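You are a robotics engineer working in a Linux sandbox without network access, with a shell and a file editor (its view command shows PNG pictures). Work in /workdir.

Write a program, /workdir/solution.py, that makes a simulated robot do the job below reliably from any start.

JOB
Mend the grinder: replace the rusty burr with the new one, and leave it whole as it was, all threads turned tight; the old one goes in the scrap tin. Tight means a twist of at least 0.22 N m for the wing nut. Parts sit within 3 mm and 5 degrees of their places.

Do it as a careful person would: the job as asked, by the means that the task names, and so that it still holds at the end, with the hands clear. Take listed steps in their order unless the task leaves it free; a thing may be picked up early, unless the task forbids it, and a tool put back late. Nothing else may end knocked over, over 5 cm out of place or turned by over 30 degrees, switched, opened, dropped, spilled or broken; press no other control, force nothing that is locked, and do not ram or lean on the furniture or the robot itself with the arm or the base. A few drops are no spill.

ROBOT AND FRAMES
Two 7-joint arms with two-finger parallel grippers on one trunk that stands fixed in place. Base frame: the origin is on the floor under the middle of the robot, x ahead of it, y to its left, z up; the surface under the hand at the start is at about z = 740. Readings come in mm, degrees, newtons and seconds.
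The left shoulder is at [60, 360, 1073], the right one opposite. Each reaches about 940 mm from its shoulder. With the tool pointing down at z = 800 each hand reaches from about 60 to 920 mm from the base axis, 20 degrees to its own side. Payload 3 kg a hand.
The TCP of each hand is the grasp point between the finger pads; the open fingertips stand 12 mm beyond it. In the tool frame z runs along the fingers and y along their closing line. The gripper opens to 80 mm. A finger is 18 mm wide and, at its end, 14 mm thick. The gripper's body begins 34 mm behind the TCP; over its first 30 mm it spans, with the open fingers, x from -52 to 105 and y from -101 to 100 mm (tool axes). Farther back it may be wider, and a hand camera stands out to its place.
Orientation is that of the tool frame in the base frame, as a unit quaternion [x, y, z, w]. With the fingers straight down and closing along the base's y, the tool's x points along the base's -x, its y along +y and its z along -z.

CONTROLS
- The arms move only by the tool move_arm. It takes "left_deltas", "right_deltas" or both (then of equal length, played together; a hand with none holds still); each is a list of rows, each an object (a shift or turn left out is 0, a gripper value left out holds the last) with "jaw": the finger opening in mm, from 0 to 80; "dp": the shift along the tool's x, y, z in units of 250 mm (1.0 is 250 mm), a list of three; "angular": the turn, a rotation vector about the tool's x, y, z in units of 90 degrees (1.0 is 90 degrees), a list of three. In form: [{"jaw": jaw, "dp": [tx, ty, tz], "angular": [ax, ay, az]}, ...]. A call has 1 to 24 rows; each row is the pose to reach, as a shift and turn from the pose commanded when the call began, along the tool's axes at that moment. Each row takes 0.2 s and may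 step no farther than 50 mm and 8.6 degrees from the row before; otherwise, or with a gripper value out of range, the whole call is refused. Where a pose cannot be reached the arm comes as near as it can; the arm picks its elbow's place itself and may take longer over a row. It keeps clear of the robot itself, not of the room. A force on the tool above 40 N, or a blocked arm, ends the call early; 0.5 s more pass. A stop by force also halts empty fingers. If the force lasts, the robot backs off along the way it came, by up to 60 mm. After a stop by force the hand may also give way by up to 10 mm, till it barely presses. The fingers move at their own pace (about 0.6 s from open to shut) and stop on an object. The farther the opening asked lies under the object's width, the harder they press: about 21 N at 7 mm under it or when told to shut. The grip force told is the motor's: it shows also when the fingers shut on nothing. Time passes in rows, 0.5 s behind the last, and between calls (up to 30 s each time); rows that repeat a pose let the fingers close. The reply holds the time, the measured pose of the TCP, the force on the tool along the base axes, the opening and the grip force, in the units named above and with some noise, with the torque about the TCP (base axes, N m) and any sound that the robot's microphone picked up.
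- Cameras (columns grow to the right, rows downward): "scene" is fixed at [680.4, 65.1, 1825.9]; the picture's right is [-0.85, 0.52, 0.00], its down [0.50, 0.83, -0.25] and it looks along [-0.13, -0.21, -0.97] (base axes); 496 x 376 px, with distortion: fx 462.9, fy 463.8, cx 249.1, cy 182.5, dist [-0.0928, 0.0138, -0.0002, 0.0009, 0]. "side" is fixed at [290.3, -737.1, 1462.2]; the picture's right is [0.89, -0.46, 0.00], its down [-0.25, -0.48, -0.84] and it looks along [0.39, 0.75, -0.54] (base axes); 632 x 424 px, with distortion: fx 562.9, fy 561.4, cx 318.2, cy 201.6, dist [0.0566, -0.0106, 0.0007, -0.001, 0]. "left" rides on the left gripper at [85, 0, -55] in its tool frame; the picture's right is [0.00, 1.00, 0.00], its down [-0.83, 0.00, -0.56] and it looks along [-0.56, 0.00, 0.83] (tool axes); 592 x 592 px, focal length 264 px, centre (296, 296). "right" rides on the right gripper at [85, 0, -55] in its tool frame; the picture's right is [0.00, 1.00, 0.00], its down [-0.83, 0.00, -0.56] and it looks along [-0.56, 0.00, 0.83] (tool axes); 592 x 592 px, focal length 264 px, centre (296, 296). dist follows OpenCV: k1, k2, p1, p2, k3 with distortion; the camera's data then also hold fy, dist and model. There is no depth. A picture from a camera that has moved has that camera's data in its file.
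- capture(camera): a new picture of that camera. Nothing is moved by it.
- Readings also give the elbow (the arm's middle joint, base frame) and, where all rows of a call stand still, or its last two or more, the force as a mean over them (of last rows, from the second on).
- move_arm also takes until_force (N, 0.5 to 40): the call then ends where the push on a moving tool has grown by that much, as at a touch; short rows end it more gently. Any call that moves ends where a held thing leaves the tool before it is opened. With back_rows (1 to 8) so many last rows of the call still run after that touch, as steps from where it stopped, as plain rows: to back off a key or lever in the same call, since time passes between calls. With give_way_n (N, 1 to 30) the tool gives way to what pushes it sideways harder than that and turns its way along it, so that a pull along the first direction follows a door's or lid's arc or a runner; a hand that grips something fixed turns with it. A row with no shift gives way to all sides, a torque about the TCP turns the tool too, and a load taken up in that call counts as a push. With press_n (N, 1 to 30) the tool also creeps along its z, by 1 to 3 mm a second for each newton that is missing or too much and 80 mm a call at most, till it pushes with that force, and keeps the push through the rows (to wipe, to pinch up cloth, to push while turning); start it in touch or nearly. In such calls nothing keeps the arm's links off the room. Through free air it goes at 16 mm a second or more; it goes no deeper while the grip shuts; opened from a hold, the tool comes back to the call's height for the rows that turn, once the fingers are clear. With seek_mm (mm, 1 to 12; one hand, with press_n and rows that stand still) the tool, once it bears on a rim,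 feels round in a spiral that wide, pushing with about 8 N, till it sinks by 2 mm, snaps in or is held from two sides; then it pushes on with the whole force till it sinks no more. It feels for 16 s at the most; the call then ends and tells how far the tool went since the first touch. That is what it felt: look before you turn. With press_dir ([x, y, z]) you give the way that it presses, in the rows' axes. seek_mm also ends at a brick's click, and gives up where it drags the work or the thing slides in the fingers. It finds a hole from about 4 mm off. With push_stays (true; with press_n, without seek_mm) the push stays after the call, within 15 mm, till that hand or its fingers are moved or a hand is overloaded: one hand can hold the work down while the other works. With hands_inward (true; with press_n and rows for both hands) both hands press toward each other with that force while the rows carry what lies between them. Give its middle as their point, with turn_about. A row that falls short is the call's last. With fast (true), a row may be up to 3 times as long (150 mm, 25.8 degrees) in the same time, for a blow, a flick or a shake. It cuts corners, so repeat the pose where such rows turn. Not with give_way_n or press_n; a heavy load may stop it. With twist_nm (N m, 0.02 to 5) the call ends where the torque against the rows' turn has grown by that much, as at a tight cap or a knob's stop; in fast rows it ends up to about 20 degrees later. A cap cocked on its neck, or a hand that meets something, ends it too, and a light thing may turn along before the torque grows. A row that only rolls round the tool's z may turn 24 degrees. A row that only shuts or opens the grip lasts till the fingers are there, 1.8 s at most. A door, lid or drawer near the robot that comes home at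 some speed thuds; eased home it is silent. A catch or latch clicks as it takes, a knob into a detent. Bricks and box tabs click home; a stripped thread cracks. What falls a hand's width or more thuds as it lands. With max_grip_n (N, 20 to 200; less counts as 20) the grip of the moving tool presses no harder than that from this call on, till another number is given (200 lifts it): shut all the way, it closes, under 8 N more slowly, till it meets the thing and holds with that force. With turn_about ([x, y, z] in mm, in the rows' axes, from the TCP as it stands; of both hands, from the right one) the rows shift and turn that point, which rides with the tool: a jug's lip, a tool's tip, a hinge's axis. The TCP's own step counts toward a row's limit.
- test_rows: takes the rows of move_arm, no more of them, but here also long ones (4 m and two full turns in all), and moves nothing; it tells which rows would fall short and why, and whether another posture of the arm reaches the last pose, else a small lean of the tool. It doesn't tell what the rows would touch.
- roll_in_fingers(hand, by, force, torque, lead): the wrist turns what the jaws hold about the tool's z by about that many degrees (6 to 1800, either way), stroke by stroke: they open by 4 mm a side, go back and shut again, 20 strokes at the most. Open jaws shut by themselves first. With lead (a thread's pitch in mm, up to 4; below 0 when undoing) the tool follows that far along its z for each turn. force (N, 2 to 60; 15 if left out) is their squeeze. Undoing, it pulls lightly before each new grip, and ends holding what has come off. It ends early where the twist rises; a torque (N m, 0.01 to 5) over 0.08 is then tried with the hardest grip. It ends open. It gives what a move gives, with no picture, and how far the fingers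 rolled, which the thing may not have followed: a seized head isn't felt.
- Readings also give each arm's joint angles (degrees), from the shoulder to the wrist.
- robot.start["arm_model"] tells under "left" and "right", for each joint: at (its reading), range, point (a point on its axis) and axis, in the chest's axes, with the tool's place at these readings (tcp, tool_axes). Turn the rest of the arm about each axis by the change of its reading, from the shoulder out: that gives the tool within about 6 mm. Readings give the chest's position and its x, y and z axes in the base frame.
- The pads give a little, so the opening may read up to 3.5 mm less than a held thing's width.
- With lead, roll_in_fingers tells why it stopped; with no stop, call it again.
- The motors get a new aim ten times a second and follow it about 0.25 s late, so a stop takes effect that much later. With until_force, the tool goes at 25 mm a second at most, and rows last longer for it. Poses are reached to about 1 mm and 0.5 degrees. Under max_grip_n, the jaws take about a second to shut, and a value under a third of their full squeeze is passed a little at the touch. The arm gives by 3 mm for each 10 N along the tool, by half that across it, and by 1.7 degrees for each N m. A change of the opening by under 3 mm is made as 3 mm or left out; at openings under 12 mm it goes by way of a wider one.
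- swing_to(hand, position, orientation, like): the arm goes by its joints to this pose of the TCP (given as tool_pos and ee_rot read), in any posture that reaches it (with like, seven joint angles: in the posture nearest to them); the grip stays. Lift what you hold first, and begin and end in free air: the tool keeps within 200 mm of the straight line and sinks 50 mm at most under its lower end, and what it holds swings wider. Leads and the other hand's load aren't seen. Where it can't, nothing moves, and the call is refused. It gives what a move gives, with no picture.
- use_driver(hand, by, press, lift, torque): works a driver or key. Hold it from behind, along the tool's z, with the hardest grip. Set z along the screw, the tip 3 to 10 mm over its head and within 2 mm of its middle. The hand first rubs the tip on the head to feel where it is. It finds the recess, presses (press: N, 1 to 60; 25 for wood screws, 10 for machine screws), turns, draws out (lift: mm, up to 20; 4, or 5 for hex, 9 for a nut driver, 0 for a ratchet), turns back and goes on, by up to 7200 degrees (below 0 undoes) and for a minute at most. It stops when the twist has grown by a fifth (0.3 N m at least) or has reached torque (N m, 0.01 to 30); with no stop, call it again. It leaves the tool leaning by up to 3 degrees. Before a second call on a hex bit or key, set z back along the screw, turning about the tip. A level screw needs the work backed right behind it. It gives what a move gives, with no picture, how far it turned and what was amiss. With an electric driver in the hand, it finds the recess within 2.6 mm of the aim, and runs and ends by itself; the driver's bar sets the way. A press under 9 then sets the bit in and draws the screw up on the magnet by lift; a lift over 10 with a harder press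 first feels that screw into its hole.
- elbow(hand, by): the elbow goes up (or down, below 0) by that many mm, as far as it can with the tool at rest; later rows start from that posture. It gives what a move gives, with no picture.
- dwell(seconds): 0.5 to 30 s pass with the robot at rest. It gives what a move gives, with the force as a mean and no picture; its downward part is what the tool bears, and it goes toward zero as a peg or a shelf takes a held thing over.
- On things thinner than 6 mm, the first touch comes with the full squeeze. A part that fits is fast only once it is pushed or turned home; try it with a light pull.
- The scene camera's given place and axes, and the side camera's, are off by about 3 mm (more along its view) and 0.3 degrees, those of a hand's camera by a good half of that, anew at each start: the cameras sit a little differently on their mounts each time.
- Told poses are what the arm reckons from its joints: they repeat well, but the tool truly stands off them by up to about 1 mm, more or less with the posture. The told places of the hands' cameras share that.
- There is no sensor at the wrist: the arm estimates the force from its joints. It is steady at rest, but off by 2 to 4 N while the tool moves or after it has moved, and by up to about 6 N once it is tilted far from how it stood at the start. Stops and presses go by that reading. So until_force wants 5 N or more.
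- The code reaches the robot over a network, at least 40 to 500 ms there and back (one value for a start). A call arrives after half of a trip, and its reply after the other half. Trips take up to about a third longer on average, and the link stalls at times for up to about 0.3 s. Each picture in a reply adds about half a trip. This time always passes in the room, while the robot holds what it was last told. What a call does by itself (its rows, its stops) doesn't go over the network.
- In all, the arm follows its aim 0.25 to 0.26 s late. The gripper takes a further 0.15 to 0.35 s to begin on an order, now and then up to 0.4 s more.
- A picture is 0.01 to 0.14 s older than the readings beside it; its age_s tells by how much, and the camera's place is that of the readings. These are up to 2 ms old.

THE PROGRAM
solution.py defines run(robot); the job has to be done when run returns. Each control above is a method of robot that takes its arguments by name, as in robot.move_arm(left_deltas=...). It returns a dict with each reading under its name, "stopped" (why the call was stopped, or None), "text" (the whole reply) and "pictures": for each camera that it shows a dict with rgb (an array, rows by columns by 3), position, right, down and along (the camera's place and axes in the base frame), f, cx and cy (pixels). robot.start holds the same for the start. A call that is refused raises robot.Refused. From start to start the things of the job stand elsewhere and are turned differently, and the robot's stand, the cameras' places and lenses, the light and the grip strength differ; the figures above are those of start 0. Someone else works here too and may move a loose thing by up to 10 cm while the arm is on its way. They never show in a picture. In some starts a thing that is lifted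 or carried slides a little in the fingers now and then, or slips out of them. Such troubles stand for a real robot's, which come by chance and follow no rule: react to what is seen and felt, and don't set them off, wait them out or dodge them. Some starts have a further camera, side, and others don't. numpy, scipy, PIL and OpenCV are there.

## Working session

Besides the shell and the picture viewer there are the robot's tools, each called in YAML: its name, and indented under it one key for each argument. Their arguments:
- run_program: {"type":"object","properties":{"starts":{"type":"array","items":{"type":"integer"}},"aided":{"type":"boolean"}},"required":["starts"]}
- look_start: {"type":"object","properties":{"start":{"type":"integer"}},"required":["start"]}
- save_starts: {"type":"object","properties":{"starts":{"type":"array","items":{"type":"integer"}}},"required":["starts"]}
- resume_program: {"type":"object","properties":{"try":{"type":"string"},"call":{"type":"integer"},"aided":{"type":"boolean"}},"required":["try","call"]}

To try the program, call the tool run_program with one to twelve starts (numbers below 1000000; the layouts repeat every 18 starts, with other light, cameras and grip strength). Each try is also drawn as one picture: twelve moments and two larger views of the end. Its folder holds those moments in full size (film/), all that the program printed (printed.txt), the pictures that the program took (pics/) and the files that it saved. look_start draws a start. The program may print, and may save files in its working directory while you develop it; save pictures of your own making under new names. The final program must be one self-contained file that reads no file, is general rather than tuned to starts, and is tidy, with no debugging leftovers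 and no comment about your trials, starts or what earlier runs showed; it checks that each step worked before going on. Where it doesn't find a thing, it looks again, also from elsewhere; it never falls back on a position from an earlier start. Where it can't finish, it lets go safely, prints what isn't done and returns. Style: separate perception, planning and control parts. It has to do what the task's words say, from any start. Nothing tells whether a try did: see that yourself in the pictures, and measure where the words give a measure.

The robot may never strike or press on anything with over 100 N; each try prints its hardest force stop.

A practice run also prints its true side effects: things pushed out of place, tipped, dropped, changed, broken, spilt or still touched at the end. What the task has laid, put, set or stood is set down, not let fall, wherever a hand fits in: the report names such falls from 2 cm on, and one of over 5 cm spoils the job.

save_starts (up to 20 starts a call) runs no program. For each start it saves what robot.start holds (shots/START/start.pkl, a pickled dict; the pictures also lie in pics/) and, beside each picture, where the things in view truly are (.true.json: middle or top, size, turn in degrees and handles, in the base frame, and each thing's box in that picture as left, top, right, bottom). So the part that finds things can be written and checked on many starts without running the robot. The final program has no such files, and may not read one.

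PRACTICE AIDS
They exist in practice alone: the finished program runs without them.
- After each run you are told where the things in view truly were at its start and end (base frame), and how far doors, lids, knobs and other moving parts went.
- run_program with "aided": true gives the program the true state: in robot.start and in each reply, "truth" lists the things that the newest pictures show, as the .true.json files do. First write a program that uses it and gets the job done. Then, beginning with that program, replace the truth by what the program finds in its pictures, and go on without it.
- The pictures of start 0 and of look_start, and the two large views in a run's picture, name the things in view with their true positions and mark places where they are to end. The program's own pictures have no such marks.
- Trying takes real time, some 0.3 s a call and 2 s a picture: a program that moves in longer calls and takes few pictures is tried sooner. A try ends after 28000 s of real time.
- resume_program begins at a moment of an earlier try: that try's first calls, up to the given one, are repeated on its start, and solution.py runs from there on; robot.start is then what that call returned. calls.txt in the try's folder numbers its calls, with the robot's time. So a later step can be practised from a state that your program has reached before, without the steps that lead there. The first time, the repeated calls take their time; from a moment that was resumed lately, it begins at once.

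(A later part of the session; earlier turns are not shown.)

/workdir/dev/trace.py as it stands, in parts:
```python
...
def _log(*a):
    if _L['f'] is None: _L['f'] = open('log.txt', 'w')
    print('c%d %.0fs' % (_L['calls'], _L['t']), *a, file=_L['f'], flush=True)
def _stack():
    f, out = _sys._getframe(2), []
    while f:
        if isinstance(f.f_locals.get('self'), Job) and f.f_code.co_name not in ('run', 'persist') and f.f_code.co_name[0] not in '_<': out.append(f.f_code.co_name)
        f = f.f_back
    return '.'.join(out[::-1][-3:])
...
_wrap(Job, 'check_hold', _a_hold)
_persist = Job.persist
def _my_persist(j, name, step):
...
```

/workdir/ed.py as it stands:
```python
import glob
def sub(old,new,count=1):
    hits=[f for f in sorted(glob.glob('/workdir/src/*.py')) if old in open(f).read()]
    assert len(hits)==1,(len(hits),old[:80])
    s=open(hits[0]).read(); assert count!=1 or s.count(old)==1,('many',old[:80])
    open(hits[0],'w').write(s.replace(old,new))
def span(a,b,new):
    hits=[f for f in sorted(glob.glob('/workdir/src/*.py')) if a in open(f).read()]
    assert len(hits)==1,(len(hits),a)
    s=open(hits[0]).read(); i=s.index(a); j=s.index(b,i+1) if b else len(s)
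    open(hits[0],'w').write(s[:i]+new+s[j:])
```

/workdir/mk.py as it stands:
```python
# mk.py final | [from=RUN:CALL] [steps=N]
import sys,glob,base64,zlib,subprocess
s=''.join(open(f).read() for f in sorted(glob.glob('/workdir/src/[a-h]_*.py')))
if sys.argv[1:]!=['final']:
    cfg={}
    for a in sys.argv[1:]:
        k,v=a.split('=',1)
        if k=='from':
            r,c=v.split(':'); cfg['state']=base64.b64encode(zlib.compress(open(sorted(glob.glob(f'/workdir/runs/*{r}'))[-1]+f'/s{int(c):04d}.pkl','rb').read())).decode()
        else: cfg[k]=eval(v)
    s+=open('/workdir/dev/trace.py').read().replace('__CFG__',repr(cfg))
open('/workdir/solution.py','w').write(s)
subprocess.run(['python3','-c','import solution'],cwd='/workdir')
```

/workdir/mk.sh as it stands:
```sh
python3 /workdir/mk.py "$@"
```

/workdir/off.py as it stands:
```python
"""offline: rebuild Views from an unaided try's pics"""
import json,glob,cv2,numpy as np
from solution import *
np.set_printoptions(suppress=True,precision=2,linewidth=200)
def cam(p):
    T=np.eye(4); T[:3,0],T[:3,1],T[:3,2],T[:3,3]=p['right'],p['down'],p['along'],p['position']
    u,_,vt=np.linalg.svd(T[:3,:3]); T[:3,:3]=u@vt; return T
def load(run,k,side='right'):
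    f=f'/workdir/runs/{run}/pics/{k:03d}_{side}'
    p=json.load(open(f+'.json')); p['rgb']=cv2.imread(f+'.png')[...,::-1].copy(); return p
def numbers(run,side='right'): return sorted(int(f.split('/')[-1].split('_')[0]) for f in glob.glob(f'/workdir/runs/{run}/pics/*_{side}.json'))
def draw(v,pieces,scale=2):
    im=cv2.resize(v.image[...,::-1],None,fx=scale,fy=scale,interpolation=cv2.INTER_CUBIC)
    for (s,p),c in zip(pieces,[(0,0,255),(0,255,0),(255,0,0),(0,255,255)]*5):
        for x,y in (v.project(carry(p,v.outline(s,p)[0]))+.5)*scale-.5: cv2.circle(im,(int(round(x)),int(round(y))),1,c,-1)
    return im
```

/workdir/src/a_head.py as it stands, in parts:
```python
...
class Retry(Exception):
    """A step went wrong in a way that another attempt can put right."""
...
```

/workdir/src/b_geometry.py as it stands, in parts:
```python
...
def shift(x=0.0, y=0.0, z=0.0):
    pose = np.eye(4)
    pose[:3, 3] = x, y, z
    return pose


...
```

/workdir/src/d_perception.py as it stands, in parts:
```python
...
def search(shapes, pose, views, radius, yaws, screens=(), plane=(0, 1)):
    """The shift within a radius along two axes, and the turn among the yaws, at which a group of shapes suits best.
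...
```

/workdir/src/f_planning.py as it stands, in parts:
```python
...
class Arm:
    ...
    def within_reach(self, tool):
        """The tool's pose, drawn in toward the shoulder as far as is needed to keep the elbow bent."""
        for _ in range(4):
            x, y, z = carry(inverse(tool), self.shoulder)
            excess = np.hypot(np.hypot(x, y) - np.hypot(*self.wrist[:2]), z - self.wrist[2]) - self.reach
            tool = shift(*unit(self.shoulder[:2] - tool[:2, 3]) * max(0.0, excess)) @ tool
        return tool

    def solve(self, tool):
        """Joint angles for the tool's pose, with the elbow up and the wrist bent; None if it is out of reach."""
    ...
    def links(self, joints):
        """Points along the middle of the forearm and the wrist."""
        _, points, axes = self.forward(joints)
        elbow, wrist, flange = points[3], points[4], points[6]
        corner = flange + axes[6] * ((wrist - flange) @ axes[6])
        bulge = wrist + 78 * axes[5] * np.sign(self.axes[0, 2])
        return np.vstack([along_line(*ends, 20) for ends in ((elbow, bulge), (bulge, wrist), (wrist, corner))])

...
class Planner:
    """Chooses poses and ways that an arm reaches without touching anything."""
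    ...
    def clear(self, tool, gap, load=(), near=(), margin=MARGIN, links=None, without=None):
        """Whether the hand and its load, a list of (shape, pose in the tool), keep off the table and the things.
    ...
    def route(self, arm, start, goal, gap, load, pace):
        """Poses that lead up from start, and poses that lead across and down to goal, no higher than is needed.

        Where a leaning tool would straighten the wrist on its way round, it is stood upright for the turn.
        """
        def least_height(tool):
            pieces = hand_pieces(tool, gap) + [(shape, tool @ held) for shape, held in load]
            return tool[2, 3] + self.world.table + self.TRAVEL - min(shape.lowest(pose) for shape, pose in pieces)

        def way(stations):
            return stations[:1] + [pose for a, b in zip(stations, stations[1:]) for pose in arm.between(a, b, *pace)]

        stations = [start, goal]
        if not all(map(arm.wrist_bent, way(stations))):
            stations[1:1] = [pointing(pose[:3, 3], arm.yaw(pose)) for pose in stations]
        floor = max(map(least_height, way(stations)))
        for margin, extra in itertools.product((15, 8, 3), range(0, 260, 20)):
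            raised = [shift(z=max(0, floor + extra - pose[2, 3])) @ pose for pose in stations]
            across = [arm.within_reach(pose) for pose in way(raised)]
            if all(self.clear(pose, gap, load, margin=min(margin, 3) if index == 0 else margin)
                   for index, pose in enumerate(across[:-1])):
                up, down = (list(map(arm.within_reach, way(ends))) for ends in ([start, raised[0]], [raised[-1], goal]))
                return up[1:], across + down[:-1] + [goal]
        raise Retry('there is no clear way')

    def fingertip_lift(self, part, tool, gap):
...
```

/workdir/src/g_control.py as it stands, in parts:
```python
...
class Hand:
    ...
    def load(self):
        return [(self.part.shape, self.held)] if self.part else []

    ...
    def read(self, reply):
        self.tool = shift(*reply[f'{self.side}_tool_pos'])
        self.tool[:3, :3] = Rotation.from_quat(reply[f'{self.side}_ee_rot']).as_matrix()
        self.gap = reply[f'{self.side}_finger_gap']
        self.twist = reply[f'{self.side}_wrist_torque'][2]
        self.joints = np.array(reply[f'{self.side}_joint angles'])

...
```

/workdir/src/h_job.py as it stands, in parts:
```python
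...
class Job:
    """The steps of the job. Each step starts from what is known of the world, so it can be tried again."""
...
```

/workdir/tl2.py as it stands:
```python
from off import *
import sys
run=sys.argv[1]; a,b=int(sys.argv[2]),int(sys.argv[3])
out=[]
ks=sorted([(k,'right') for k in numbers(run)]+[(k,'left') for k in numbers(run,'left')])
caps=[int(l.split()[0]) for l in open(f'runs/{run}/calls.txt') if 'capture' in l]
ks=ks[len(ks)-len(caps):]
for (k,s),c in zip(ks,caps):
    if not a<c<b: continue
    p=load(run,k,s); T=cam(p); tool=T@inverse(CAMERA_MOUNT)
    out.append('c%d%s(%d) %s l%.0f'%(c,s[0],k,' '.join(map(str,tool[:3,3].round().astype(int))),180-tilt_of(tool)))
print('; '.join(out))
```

```bash
cd /workdir; python3 tl2.py 057_start184 355 420; sed -n '365,410p' runs/057_start184/calls.txt | awk '{t=$2; d=t-p; p=t; n=($4=="capture")?"C":($4=="dwell"?"DWELL":($4=="move_arm"?"":$4)); if(n=="C") printf "C "; else printf "%s:%.1f%s ",$1,d,n}'
```

```text
c356r(404) 582 -432 821 l0; c358r(406) 581 -432 781 l0; c369r(417) 498 -394 981 l0; c371r(420) 601 -369 871 l0; c373r(422) 619 -403 871 l0; c376r(425) 605 -381 827 l20; c378r(427) 606 -384 784 l22; c387r(437) 781 -382 806 l62; c392r(442) 780 -381 809 l63; c395r(445) 783 -383 838 l5; c397r(447) 783 -385 803 l1; c407r(458) 650 -295 981 l0; c409r(460) 845 -347 921 l0
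365:843.2 366:2.4 367:1.6DWELL 368:4.9 C 370:21.8 C 372:3.4 C 374:32.5 375:1.0 C 377:1.9 C 379:2.5 380:4.2 381:1.6 382:3.8 383:2.2 384:5.4 385:5.5 386:5.2 C 388:1.6 389:3.6 390:1.6 391:2.4 C 393:3.4 394:4.6 C 396:1.8 C 398:2.7 399:4.0 400:1.2 401:1.6 402:3.8 403:3.0 404:2.9 405:1.6DWELL 406:2.2 C 408:17.6 C 410:33.7 
```

View /workdir/runs/057_start184/film.png

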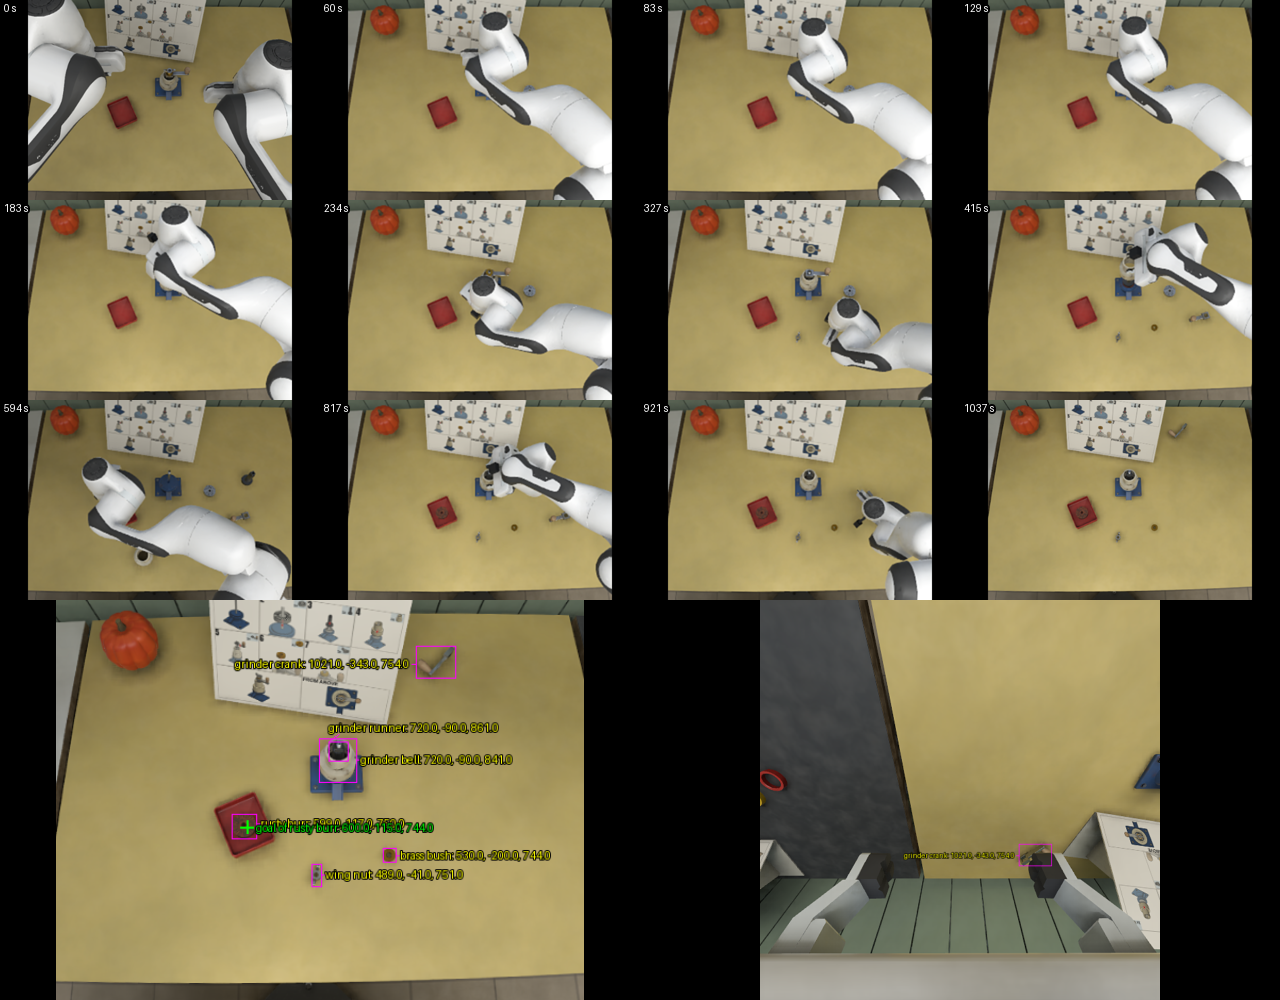

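```bash
cd /workdir; cat > sl.py <<'EOF'
import glob,re,numpy as np
rows=[]
for f in sorted(glob.glob('runs/0[2345]*_start*/log.txt')):
    L=open(f).read().split('\n')
    for i,l in enumerate(L):
        if 'STOP' in l and 'held thing left' in l:
            st=l.split('STOP')[1].split()[0]; p=np.array(eval('['+l.split('[')[1].split(']')[0]+']'))
            nm=next((re.search(r'TROUBLE the (.*) slipped',x) for x in L[i:i+4] if 'TROUBLE' in x),None)
            if not nm: continue
            for x in L[i:i+150]:
                m=re.search(r'(FOLLOW|ONSPINDLE|ONBELL LOCATE) %s True.*?\[(.*?)\]'%nm[1],x)
                if m:
                    q=np.array([float(v) for v in m[2].split()]); 
                    left=p[1]<-580 and abs(p[0]-620)<8
                    if not left: rows.append((nm[1],st.split('.')[-1],p[2],np.hypot(*(q-p)[:2]),q[2]))
                    break
print(len(rows))
for lo,hi in ((0,790),(790,830),(830,880),(880,930),(930,1200)):
    r=[x for x in rows if lo<=x[2]<hi]
    d=np.array([x[3] for x in r]); 
    print(lo,hi,len(r),np.sort(d).round().astype(int).tolist())
import collections
print(collections.Counter(x[1] for x in rows))
for x in sorted(rows,key=lambda x:-x[3])[:10]: print(x[0],x[1],round(x[2]),round(x[3]))
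EOF
python3 sl.py
```

```text
99
0 790 7 [1, 1, 2, 5, 7, 31, 35]
790 830 14 [0, 1, 1, 1, 2, 2, 2, 3, 4, 5, 6, 26, 26, 76]
830 880 14 [0, 1, 1, 1, 3, 4, 4, 6, 6, 6, 11, 14, 29, 38]
880 930 8 [2, 2, 3, 5, 11, 40, 40, 133]
930 1200 56 [0, 0, 0, 0, 0, 1, 1, 1, 1, 1, 1, 1, 1, 3, 6, 6, 7, 9, 11, 16, 19, 19, 19, 20, 21, 22, 22, 23, 23, 24, 26, 29, 45, 45, 47, 50, 51, 58, 66, 71, 77, 78, 86, 100, 103, 103, 110, 126, 128, 181, 189, 195, 201, 206, 289, 382]
Counter({'travel': 67, 'take': 28, 'unscrew': 2, 'lower_to': 2})
rusty burr travel 1102 382
crank travel 958 289
runner travel 1036 206
wing nut travel 988 201
runner travel 1035 195
runner travel 1036 189
bell travel 1017 181
crank travel 896 133
bell travel 995 128
crank travel 959 126
```

```bash
cd /workdir; python3 - <<'EOF'
from ed import *
sub('''            across = [arm.within_reach(pose) for pose in way(raised)]
            if all(self.clear(pose, gap, load, margin=min(margin, 3) if index == 0 else margin)
                   for index, pose in enumerate(across[:-1])):
                up, down = (list(map(arm.within_reach, way(ends))) for ends in ([start, raised[0]], [raised[-1], goal]))
                return up[1:], across + down[:-1] + [goal]
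        raise Retry('there is no clear way')
''','''            across = way(raised)
            if all(self.clear(arm.within_reach(pose), gap, load, margin=min(margin, 3) if index == 0 else margin)
                   for index, pose in enumerate(across[:-1])):
                if load:
                    floors = np.maximum(floor, [start[2, 3], *[floor] * (len(across) - 2), goal[2, 3]])
                    across = self.kept_low(arm, across, floors, gap, load)
                up, onward = way([start, across[0]])[1:], across + way([across[-1], goal])[1:-1]
                return list(map(arm.within_reach, up)), [*map(arm.within_reach, onward), goal]
        raise Retry('there is no clear way')

    def kept_low(self, arm, poses, floors, gap, load):
        """The poses of a way, brought down to their floors as far as there is room, to shorten the fall of a load."""
        def least_height(tool, floor):
            while tool[2, 3] - 20 > floor - 1:
                lower = shift(z=-20) @ tool
                joints = arm.solve(lower)
                if joints is None or not self.clear(lower, gap, load, margin=15, links=arm.links(joints)):
                    break
                tool = lower
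            return tool[2, 3]

        heights = list(map(least_height, poses, floors))
        return [shift(z=min(0, max(heights[max(0, index - 2):index + 3]) - pose[2, 3])) @ pose
                for index, pose in enumerate(poses)]
''')
s=open('/workdir/dev/trace.py').read()
if 'kept_low' not in s:
    s=s.replace("_persist = Job.persist","""_kl = Planner.kept_low
def _my_kl(pl, arm, poses, *a):
    t0 = _time.process_time(); r = _kl(pl, arm, poses, *a)
    _log('  LOW', _stack(), '%.1fs' % (_time.process_time() - t0), 'was %.0f' % max(p[2, 3] for p in poses), ' '.join('%dx%d' % (k, len(list(g))) for k, g in itertools.groupby(round(p[2, 3] / 10) for p in r))); return r
Planner.kept_low = _my_kl
_persist = Job.persist""")
    open('/workdir/dev/trace.py','w').write(s)
EOF
sh mk.sh; awk 'length>120' src/*.py | wc -l
```

```text
0
```

```bash
cd /workdir && ls && cat mk.sh && wc -l src/*.py && diff -r src src_bak7
```

```text
cal.py
cy.py
data
dev
dm.py
dry.py
e1.py
e2.py
e3.py
ed.py
fl.py
hp.py
kin.py
lg.sh
loc.py
log.txt
mc.py
mc2.py
mc3.py
mcf
mcf_old
mk.py
mk.sh
mont.py
mounts.pkl
mt.py
o1.txt
o2.txt
off.py
p136.py
p158.py
p158b.py
pics
reg.py
rests.py
rs.sh
runs
sheet.py
shots
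sl.py
solution.py
solution_035.py
solution_041.py
solution_048.py
solution_051.py
solution_057.py
src
src_bak1
src_bak2
src_bak3
src_bak4
src_bak5
src_bak6
src_bak7
start0
summ.py
sv.py
t.out
t.py
t2.py
t3.py
t4.py
t5.py
t6.py
t7.py
tl.py
tl2.py
tm.py
tz.py
v
vis.py
x1.txt
x2.txt
x3.txt
zs.py
python3 /workdir/mk.py "$@"
    28 src/a_head.py
   244 src/b_geometry.py
    42 src/c_shapes.py
   207 src/d_perception.py
   312 src/e_world.py
   370 src/f_planning.py
   140 src/g_control.py
   609 src/h_job.py
  1952 total
diff -r src/f_planning.py src_bak7/f_planning.py
258,259c258,259
<             across = way(raised)
<             if all(self.clear(arm.within_reach(pose), gap, load, margin=min(margin, 3) if index == 0 else margin)
---
>             across = [arm.within_reach(pose) for pose in way(raised)]
>             if all(self.clear(pose, gap, load, margin=min(margin, 3) if index == 0 else margin)
261,265c261,262
<                 if load:
<                     floors = np.maximum(floor, [start[2, 3], *[floor] * (len(across) - 2), goal[2, 3]])
<                     across = self.kept_low(arm, across, floors, gap, load)
<                 up, onward = way([start, across[0]])[1:], across + way([across[-1], goal])[1:-1]
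<                 return list(map(arm.within_reach, up)), [*map(arm.within_reach, onward), goal]
---
>                 up, down = (list(map(arm.within_reach, way(ends))) for ends in ([start, raised[0]], [raised[-1], goal]))
>                 return up[1:], across + down[:-1] + [goal]
267,281d263
< 
<     def kept_low(self, arm, poses, floors, gap, load):
<         """The poses of a way, brought down to their floors as far as there is room, to shorten the fall of a load."""
<         def least_height(tool, floor):
<             while tool[2, 3] - 20 > floor - 1:
<                 lower = shift(z=-20) @ tool
<                 joints = arm.solve(lower)
<                 if joints is None or not self.clear(lower, gap, load, margin=15, links=arm.links(joints)):
<                     break
<                 tool = lower
<             return tool[2, 3]
< 
<         heights = list(map(least_height, poses, floors))
<         return [shift(z=min(0, max(heights[max(0, index - 2):index + 3]) - pose[2, 3])) @ pose
<                 for index, pose in enumerate(poses)]
```

```bash
cd /workdir && cat src/f_planning.py
```

```text
# ======================================================================================
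# Planning: what the arms reach, how to grip the parts, where to put them and how to get there
# ======================================================================================

def pointing(position, yaw=0.0, lean=0.0):
    """The tool pointing down but for a lean toward the yaw's direction, with its camera behind."""
    return shift(*position) @ turn(z=yaw) @ turn(y=180 - lean)


class Arm:
    """The kinematics of one arm."""

    ELBOW = (36.0, 152.0)               # the elbow is neither stretched nor folded up
    OUTWARD = 32.0                      # leaning the tool away from the shoulder by more would straighten the wrist
    LINK = 52.0                         # the radius of the forearm and the wrist

    def __init__(self, start, side):
        model = start['arm_model'][side]
        chest = placed(np.eye(4), start['chest position'])
        chest[:3, :3] = np.transpose(start['chest axes'])
        self.rest, self.ranges = np.array(model['at']), np.array(model['range']) + [2.0, -2.0]
        self.ranges[3] = self.ELBOW
        self.points, self.axes = carry(chest, model['point']), unit(model['axis'] @ chest[:3, :3].T)
        self.tool = placed(np.eye(4), carry(chest, model['tcp']))
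        self.tool[:3, :3] = chest[:3, :3] @ np.transpose(model['tool_axes'])
        self.shoulder = self.points[0]
        tool, points, _ = self.forward(np.array([0, 0, 0, self.ELBOW[0] - 5, 0, 90, 0]))
        self.reach = np.linalg.norm(points[4] - self.shoulder)
        self.wrist = carry(inverse(tool), points[4])

    def forward(self, joints):
        """The tool's pose, and a point and a direction for each joint's axis."""
        pose, points, axes = np.eye(4), [], []
        turns = Rotation.from_rotvec(self.axes * (joints - self.rest)[:, None], degrees=True).as_matrix()
        for point, axis, rotation in zip(self.points, self.axes, turns):
            points.append(carry(pose, point))
            axes.append(pose[:3, :3] @ axis)
            pose[:3, :3] = pose[:3, :3] @ rotation
            pose[:3, 3] = points[-1] - pose[:3, :3] @ point
        return pose @ self.tool, np.array(points), np.array(axes)

    def bearing(self, tool):
        x, y = tool[:2, 3] - self.shoulder[:2]
        return np.degrees(np.arctan2(y, x))

    def yaws(self, tool):
        """The least and the greatest yaw to which the last joint can roll the upright tool at this place."""
        return np.sort(self.bearing(tool) + self.ranges[6] * np.sign(self.axes[6, 2]))

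    def yaw(self, tool):
        """The tool's yaw, counted on through the last joint's whole range."""
        middle = self.yaws(tool).mean()
        return middle + wrap(np.degrees(np.arctan2(-tool[0, 1], tool[1, 1])) - middle)

    def wrist_bent(self, tool):
        return tool[:2, 2] @ unit(tool[:2, 3] - self.shoulder[:2]) < np.sin(np.radians(self.OUTWARD))

    def within_reach(self, tool):
        """The tool's pose, drawn in toward the shoulder as far as is needed to keep the elbow bent."""
        for _ in range(4):
            x, y, z = carry(inverse(tool), self.shoulder)
            excess = np.hypot(np.hypot(x, y) - np.hypot(*self.wrist[:2]), z - self.wrist[2]) - self.reach
            tool = shift(*unit(self.shoulder[:2] - tool[:2, 3]) * max(0.0, excess)) @ tool
        return tool

    def solve(self, tool):
        """Joint angles for the tool's pose, with the elbow up and the wrist bent; None if it is out of reach."""
        if not self.wrist_bent(tool):
            return None
        joints = np.array([0.0, 25.0, 0.0, 80.0, 0.0, 80.0, 0.0])
        joints[0] = self.bearing(tool) * np.sign(self.axes[0, 2])
        joints[6] = (self.yaw(tool) - self.bearing(tool)) * np.sign(self.axes[6, 2])
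        free = np.ones(7)
        for _ in range(40):
            pose, points, axes = self.forward(joints)
            error = np.r_[(tool - pose)[:3, 3] / 300, np.radians(rotation_vector(tool @ inverse(pose)))]
            if np.linalg.norm(error) < 3e-3:
                return joints
            jacobian = np.vstack([np.cross(axes, pose[:3, 3] - points).T / 300, axes.T]) * free
            step = np.degrees(jacobian.T @ np.linalg.solve(jacobian @ jacobian.T + 1e-3 * np.eye(6), error))
            joints = np.clip(joints + step * min(1, 15 / (np.abs(step).max() + 1e-9)), *self.ranges.T)
            free = np.where((joints[:, None] == self.ranges).any(1), 0.1, 1.0)
        return None

    def strain(self, joints):
        """How awkward a posture is: small with all joints in the middle of their ranges."""
        share = (joints - self.ranges.mean(1)) / np.ptp(self.ranges, axis=1) * 2
        return (0.2 * share ** 2 + share ** 6).sum()

    def links(self, joints):
        """Points along the middle of the forearm and the wrist."""
        _, points, axes = self.forward(joints)
        elbow, wrist, flange = points[3], points[4], points[6]
        corner = flange + axes[6] * ((wrist - flange) @ axes[6])
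        bulge = wrist + 78 * axes[5] * np.sign(self.axes[0, 2])
        return np.vstack([along_line(*ends, 20) for ends in ((elbow, bulge), (bulge, wrist), (wrist, corner))])

    def between(self, start, goal, length, angle):
        """Poses from start to goal, no farther apart than length and angle, rolling the way that the wrist can."""
        swing = self.yaw(goal) - self.yaw(start)
        rest = rotation_vector(inverse(start) @ turn(z=-swing) @ goal)
        way = (goal - start)[:3, 3]
        count = int(np.ceil(max(np.linalg.norm(way) / length, (abs(swing) + np.linalg.norm(rest)) / angle, 1)))
        return [placed(turn(z=swing * t) @ start @ turn(*rest * t), start[:3, 3] + way * t)
                for t in np.arange(1, count + 1) / count]


class Grip(NamedTuple):
    """A way to hold a part."""
    tool: np.ndarray                    # the tool's pose in the part's frame
    width: float
    opening: float


def grips(width, opening, *stances):
    """Grips of one width, each stance being the TCP's place ahead of the part's axis, its height and the lean."""
    return [Grip(pointing((ahead, 0, height), 0, lean), width, opening) for ahead, height, lean in stances]


GRIPS = {
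    NUT: [Grip(pointing((0, 0, 22), 90), 45.6, 58)],
    BUSH: grips(28, 45, (0, 13.3, 0), (-2, 14.5, 20)),
    CRANK: grips(29, 45, (0, 13, 0), (0, 13.5, 15)),
    BELL: grips(54, 75, (0, 73, 45), (0, 73, 56)),
    RUNNER: grips(17, 35, (0, 90, 0), (-1, 90.5, 15), (-2, 91, 30)),
    BURR: grips(54, 70, (0, 13, 0), (-1, 14.5, 15), (-2, 16, 28), (-4, 15, 56), (1, 14.5, -12), (2, 16, -24),
                (0, 16.5, 0)),
}
KNOB_GRIP = Grip(pointing((68, 0, 35)), 24, 50)


# Where else a part can be pinched when it has fallen: a frame whose y is the closing line, the turns of that frame
# about the part's z that do as well, and the part's width there.
ANY_TURN = range(0, 180, 15)
PINCHES = {
    NUT: [(shift(z=16) @ turn(z=90), [0], 45.6), (shift(z=7), [0], 21)],
    BUSH: [(shift(z=4), ANY_TURN, 28)],
    CRANK: [(shift(z=6.5), [0], 29), (shift(68, 0, 34), ANY_TURN, 24), (shift(40, 0, 3.5), [0], 15.2)],
    BELL: [(shift(z=55), ANY_TURN, 54), (shift(z=70), ANY_TURN, 54), (shift(0, 36.6, 6), range(0, 360, 15), 5)],
    RUNNER: [(shift(z=40), ANY_TURN, 24.6), (shift(z=64), ANY_TURN, 24.6)],
    BURR: [(shift(z=6.5), ANY_TURN, 54)],
}


def fallback_grips(shape, pose):
    """Grips from above with a level closing line, at all leans, on a part that lies in any way; each with a cost."""
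    level = np.degrees(np.arctan2(pose[2, 1], pose[2, 0])) if tilt_of(pose) % 180 > 1 else 0.0
    for frame, turns, width in PINCHES[shape]:
        for angle, side in itertools.product(turns, (1, -1)):
            pinch = pose @ shift(frame[0, 3]) @ turn(z=angle + level * (len(turns) > 1)) @ shift(-frame[0, 3]) @ frame
            x, y, slope = side * pinch[:3, 1]
            if abs(slope) < (0.45 if len(turns) == 1 or tilt_of(pose) % 180 < 30 else 0.2):
                opening = min(width + 18, 78)
                for lean, depth in itertools.product(range(-60, 61, 5), (0, 8)):
                    tool = pointing(pinch[:3, 3], np.degrees(np.arctan2(-x, y)), lean) @ shift(z=-depth)
                    rise = max(0, shape.lowest(pose) + 2.2 - FINGER.lowest(hand_pieces(tool, opening)[0][1]))
                    if rise + depth < 13:
                        cost = 0.2 * abs(lean) + 1.5 * depth + rise + 30 * abs(slope)
                        yield Grip(inverse(pose) @ shift(z=rise) @ tool, width, opening), cost


# Ways to hold the hand for a push: its lean and its roll, the opening, and the finger or fingers that push.
POKES = [(lean, roll, gap, fingers) for lean in (0, -15, 15, -30, -45, -60)
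         for roll, gap, fingers in ((0, 0, [0, 1]), (0, 78, [0]), (0, 78, [1]), (-20, 78, [0]), (20, 78, [1]))]

TILTS = np.array([(lean, roll) for lean in np.arange(-62, 63, 1.0) for roll in range(-24, 25, 6)])
TILTED_TOOLS = np.array([turn(x=roll) @ pointing((0, 0, 0), 0, lean) for lean, roll in TILTS])


def way_down(shape, held, gap):
    """The tilt of the hand in which to let go of a held part on the table so that it ends most nearly upright.

    Returns a cost, and the part's orientation at that tilt.
    """
    ups = TILTED_TOOLS[:, 2, :3]
    *fingers, palm, wrist, part = ((carry(pose, piece.corners) @ ups.T).min(0)
                                   for piece, pose in [*hand_pieces(np.eye(4), gap), (shape, held)])
    downs = -ups @ held[:3, :3]
    rests = shape.topple(downs)
    costs = angle_between(rests, DOWN) + 0.6 * angle_between(downs, rests)
    costs += np.abs(TILTS) @ [0.2, 0.4] + 6 * np.maximum(0, part - np.min(fingers, axis=0))
    costs[np.minimum(palm, wrist) < part + 6] = np.inf
    return costs.min(), placed(TILTED_TOOLS[costs.argmin()] @ held, 0)


def alike(shape, pose):
    """The poses in which a shape fills the same room. The bush is held square to the crank's hub, on which it lies."""
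    return [pose @ turn(z=yaw) for yaw in range(0, 360, 90 if shape is BUSH else shape.period or 15)]


class Planner:
    """Chooses poses and ways that an arm reaches without touching anything."""

    TRAVEL = 105.0                      # the least height over the table at which the hand and its load travel
    MARGIN = 10.0                       # kept from all things but those being worked on

    def __init__(self, world):
        self.world = world

    def clear(self, tool, gap, load=(), near=(), margin=MARGIN, links=None, without=None):
        """Whether the hand and its load, a list of (shape, pose in the tool), keep off the table and the things.

        The fingers and the load may come close to the things in near.
        """
        hand = hand_pieces(tool, gap)
        working, body = hand[:2] + [(shape, tool @ held) for shape, held in load], hand[2:]
        if min(shape.lowest(pose) for shape, pose in body) < self.world.table + 4:
            return False
        if min(shape.lowest(pose) for shape, pose in working) < self.world.table - 4:
            return False
        for thing in self.world.obstacles(without):
            points = carry(thing.pose, thing.shape.skin)
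            if thing in near:
                checks = [(piece, 1.0) for piece in body] + [(piece, -1.0) for piece in working[:2]]
            else:
                checks = [(piece, margin) for piece in working + body]
            if any(shape.touches(carry(inverse(pose), points), room) for (shape, pose), room in checks):
                return False
            if links is not None and cdist(links, points[::5]).min() < Arm.LINK + margin:
                return False
        return True

    def stance(self, arm, tools, gap, near, rise, margin=MARGIN):
        """The least awkward of the tool poses that is clear and within reach, as is the way up from it; or None."""
        def free(tool, heights, room):
            return all(self.clear(shift(z=height) @ tool, gap, near=near, margin=room) for height in heights)

        options = []
        for tool in tools:
            if free(tool, np.linspace(0, rise, 4), margin):
                low = arm.solve(tool)
                high = None if low is None else arm.solve(shift(z=rise) @ tool)
                if high is not None and self.clear(tool, gap, near=near, margin=margin, links=arm.links(low)):
                    options.append((arm.strain(low) + arm.strain(high), tool))
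        ranked = (tool for _, tool in sorted(options, key=lambda option: option[0]))
        return next((tool for tool in ranked if free(tool, range(10, 260, 20), min(margin, 5))), None)

    def route(self, arm, start, goal, gap, load, pace):
        """Poses that lead up from start, and poses that lead across and down to goal, no higher than is needed.

        Where a leaning tool would straighten the wrist on its way round, it is stood upright for the turn.
        """
        def least_height(tool):
            pieces = hand_pieces(tool, gap) + [(shape, tool @ held) for shape, held in load]
            return tool[2, 3] + self.world.table + self.TRAVEL - min(shape.lowest(pose) for shape, pose in pieces)

        def way(stations):
            return stations[:1] + [pose for a, b in zip(stations, stations[1:]) for pose in arm.between(a, b, *pace)]

        stations = [start, goal]
        if not all(map(arm.wrist_bent, way(stations))):
            stations[1:1] = [pointing(pose[:3, 3], arm.yaw(pose)) for pose in stations]
        floor = max(map(least_height, way(stations)))
        for margin, extra in itertools.product((15, 8, 3), range(0, 260, 20)):
            raised = [shift(z=max(0, floor + extra - pose[2, 3])) @ pose for pose in stations]
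            across = way(raised)
            if all(self.clear(arm.within_reach(pose), gap, load, margin=min(margin, 3) if index == 0 else margin)
                   for index, pose in enumerate(across[:-1])):
                if load:
                    floors = np.maximum(floor, [start[2, 3], *[floor] * (len(across) - 2), goal[2, 3]])
                    across = self.kept_low(arm, across, floors, gap, load)
                up, onward = way([start, across[0]])[1:], across + way([across[-1], goal])[1:-1]
                return list(map(arm.within_reach, up)), [*map(arm.within_reach, onward), goal]
        raise Retry('there is no clear way')

    def kept_low(self, arm, poses, floors, gap, load):
        """The poses of a way, brought down to their floors as far as there is room, to shorten the fall of a load."""
        def least_height(tool, floor):
            while tool[2, 3] - 20 > floor - 1:
                lower = shift(z=-20) @ tool
                joints = arm.solve(lower)
                if joints is None or not self.clear(lower, gap, load, margin=15, links=arm.links(joints)):
                    break
                tool = lower
            return tool[2, 3]

        heights = list(map(least_height, poses, floors))
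        return [shift(z=min(0, max(heights[max(0, index - 2):index + 3]) - pose[2, 3])) @ pose
                for index, pose in enumerate(poses)]

    def fingertip_lift(self, part, tool, gap):
        """How far to raise the tool at a part so that the fingertips miss the table, or the bell under a burr."""
        if part.shape is BURR and self.world.bell in self.world.beside(part.pose):
            return 2.5
        tips = min(shape.lowest(pose) for shape, pose in hand_pieces(tool, gap)[:2])
        return max(0.0, self.world.table + 1.8 - tips)

    def righting(self, part, hands):
        """A hand, a grip and a tool pose to take a part that lies awkwardly, so as to set it down better; or None."""
        options, known = [], {}
        for grip, cost in fallback_grips(part.shape, part.pose):
            tool = part.pose @ grip.tool
            heights = [shape.lowest(pose) - self.world.table for shape, pose in hand_pieces(tool, grip.opening)]
            if min(heights[:2]) > 0.5 and min(heights[2:]) > 5:
                held = inverse(grip.tool)
                key = tuple(held[:3, 2:].round(2).flat) + (part.shape.period and held[0, 0].round(2),)
                if key not in known:
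                    known[key] = way_down(part.shape, held, grip.width)[0]
                options.append((cost + known[key], grip, tool))
        ranked = [(cost + penalty + 5 * index, margin, hand, grip, tool) for cost, grip, tool in options
                  for margin, penalty in ((10, 0), (5, 10), (2, 25)) for index, hand in enumerate(hands)]
        for _, margin, hand, grip, tool in sorted(ranked, key=lambda option: option[0]):
            if self.stance(hand.arm, [tool], grip.opening, self.world.beside(part.pose), 70, margin) is not None:
                return hand, grip, tool
        return None

    def ways_out(self, part):
        """The shifts that take a part farther from the other things, above all the tall ones; the best first."""
        others = np.vstack([carry(pose, shape.skin) for shape, pose in self.world.pieces(part)])
        lowness = np.maximum(0, self.world.table + 60 - others[:, 2])

        def room(way):
            return (np.linalg.norm((others - part.middle - way)[:, :2], axis=1) + lowness).min()

        def free(way):
            return not any(part.shape.touches(carry(inverse(shift(*way * share - DOWN) @ part.pose), others), -1.0)
                           for share in (0.25, 0.5, 0.75, 1.0))

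        ways = [length * turn(z=angle)[:3, 0] for angle in range(0, 360, 15) for length in (30, 70)]
        return sorted((way for way in ways if room(way) > room(0) + 3 and free(way)), key=room, reverse=True)

    def pushing(self, part, hands):
        """A hand, an opening and the tool's first and last pose to push a cornered part out; or None."""
        points = carry(part.pose, part.shape.skin)
        low = points[points[:, 2] < points[:, 2].min() + 14]
        for margin, way in itertools.product((6, 2.5), self.ways_out(part)):
            ahead = unit(way)
            lane = low[np.abs(np.cross(low - low.mean(0), ahead)[:, 2]) < 16]
            back = low.mean(0) - ahead * (((low.mean(0) - lane) @ ahead).max(initial=0) + 4)
            for (lean, roll, gap, fingers), yaw in itertools.product(POKES, range(0, 360, 15)):
                tool = turn(z=yaw) @ turn(x=roll) @ pointing((0, 0, 0), 0, lean)
                corners = np.vstack([carry(hand_pieces(tool, gap)[finger][1], FINGER.corners) for finger in fingers])
                tip = corners[corners[:, 2] < corners[:, 2].min() + 20]
                front = tip.mean(0) + ahead * ((tip - tip.mean(0)) @ ahead).max()
                first = placed(tool, [*(back - front)[:2], low[:, 2].min() + 3 - corners[:, 2].min()])
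                sweep = [shift(*(way + 4 * ahead) * share) @ first for share in (0, 1, 0.5, 0.25, 0.75)]
                if all(self.clear(pose, gap, margin=margin, without=part) for pose in [*sweep, shift(z=50) @ sweep[1]]):
                    for hand in hands:
                        reaches = hand.arm.solve(sweep[1]) is not None
                        if reaches and self.stance(hand.arm, [first], gap, [part], 70, margin) is not None:
                            return hand, gap, first, sweep[1]
        return None

    def lookouts(self, arm, place, height, yaws):
        """Tool poses from which the camera sees a place, at the height or as little above it as can be."""
        for yaw in arm.bearing(shift(*place)) + np.array(yaws):
            for rise, back in itertools.product(range(height, height + 160, 50), (0.3, 0.0, 0.6, 1.0)):
                tool = pointing((*place[:2], self.world.table + rise), yaw) @ shift(x=back * rise)
                sight = along_line(place, (tool @ CAMERA_MOUNT)[:3, 3], 4)[8:]
                hidden = any(shape.holds(carry(inverse(pose), sight)).any() for shape, pose in self.world.pieces())
                if not hidden and self.stance(arm, [tool], 80, (), 20, 20) is not None:
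                    yield tool
                    break

    def parking(self, part, arms):
        """Free places well within the table, away from the other things and handy for all the arms; the best first."""
        world = self.world
        room = cv2.distanceTransform(world.bare.astype(np.uint8), cv2.DIST_L2, 5)[::4, ::4] * world.CELL
        places, room = world.grid()[::4, ::4][room > part.shape.radius + 35], room[room > part.shape.radius + 35]
        cost = 0.1 * np.linalg.norm(places - world.base.pose[:3, 3], axis=1) + np.maximum(0, 150 - room)
        for arm in arms:
            reach = np.linalg.norm((places - arm.shoulder)[:, :2], axis=1)
            cost += np.maximum(0, 500 - reach) + 2 * np.maximum(0, reach - 700)
        for thing in world.obstacles():
            apart = cdist(places[:, :2], carry(thing.pose, thing.shape.skin[::7])[:, :2]).min(1)
            wanted = 150 if max(thing.shape.height, part.shape.height) > 45 else 80
            cost += np.maximum(0, wanted - apart) + 1000 * (apart < part.shape.radius + 20)
        return places[np.argsort(cost)]
```

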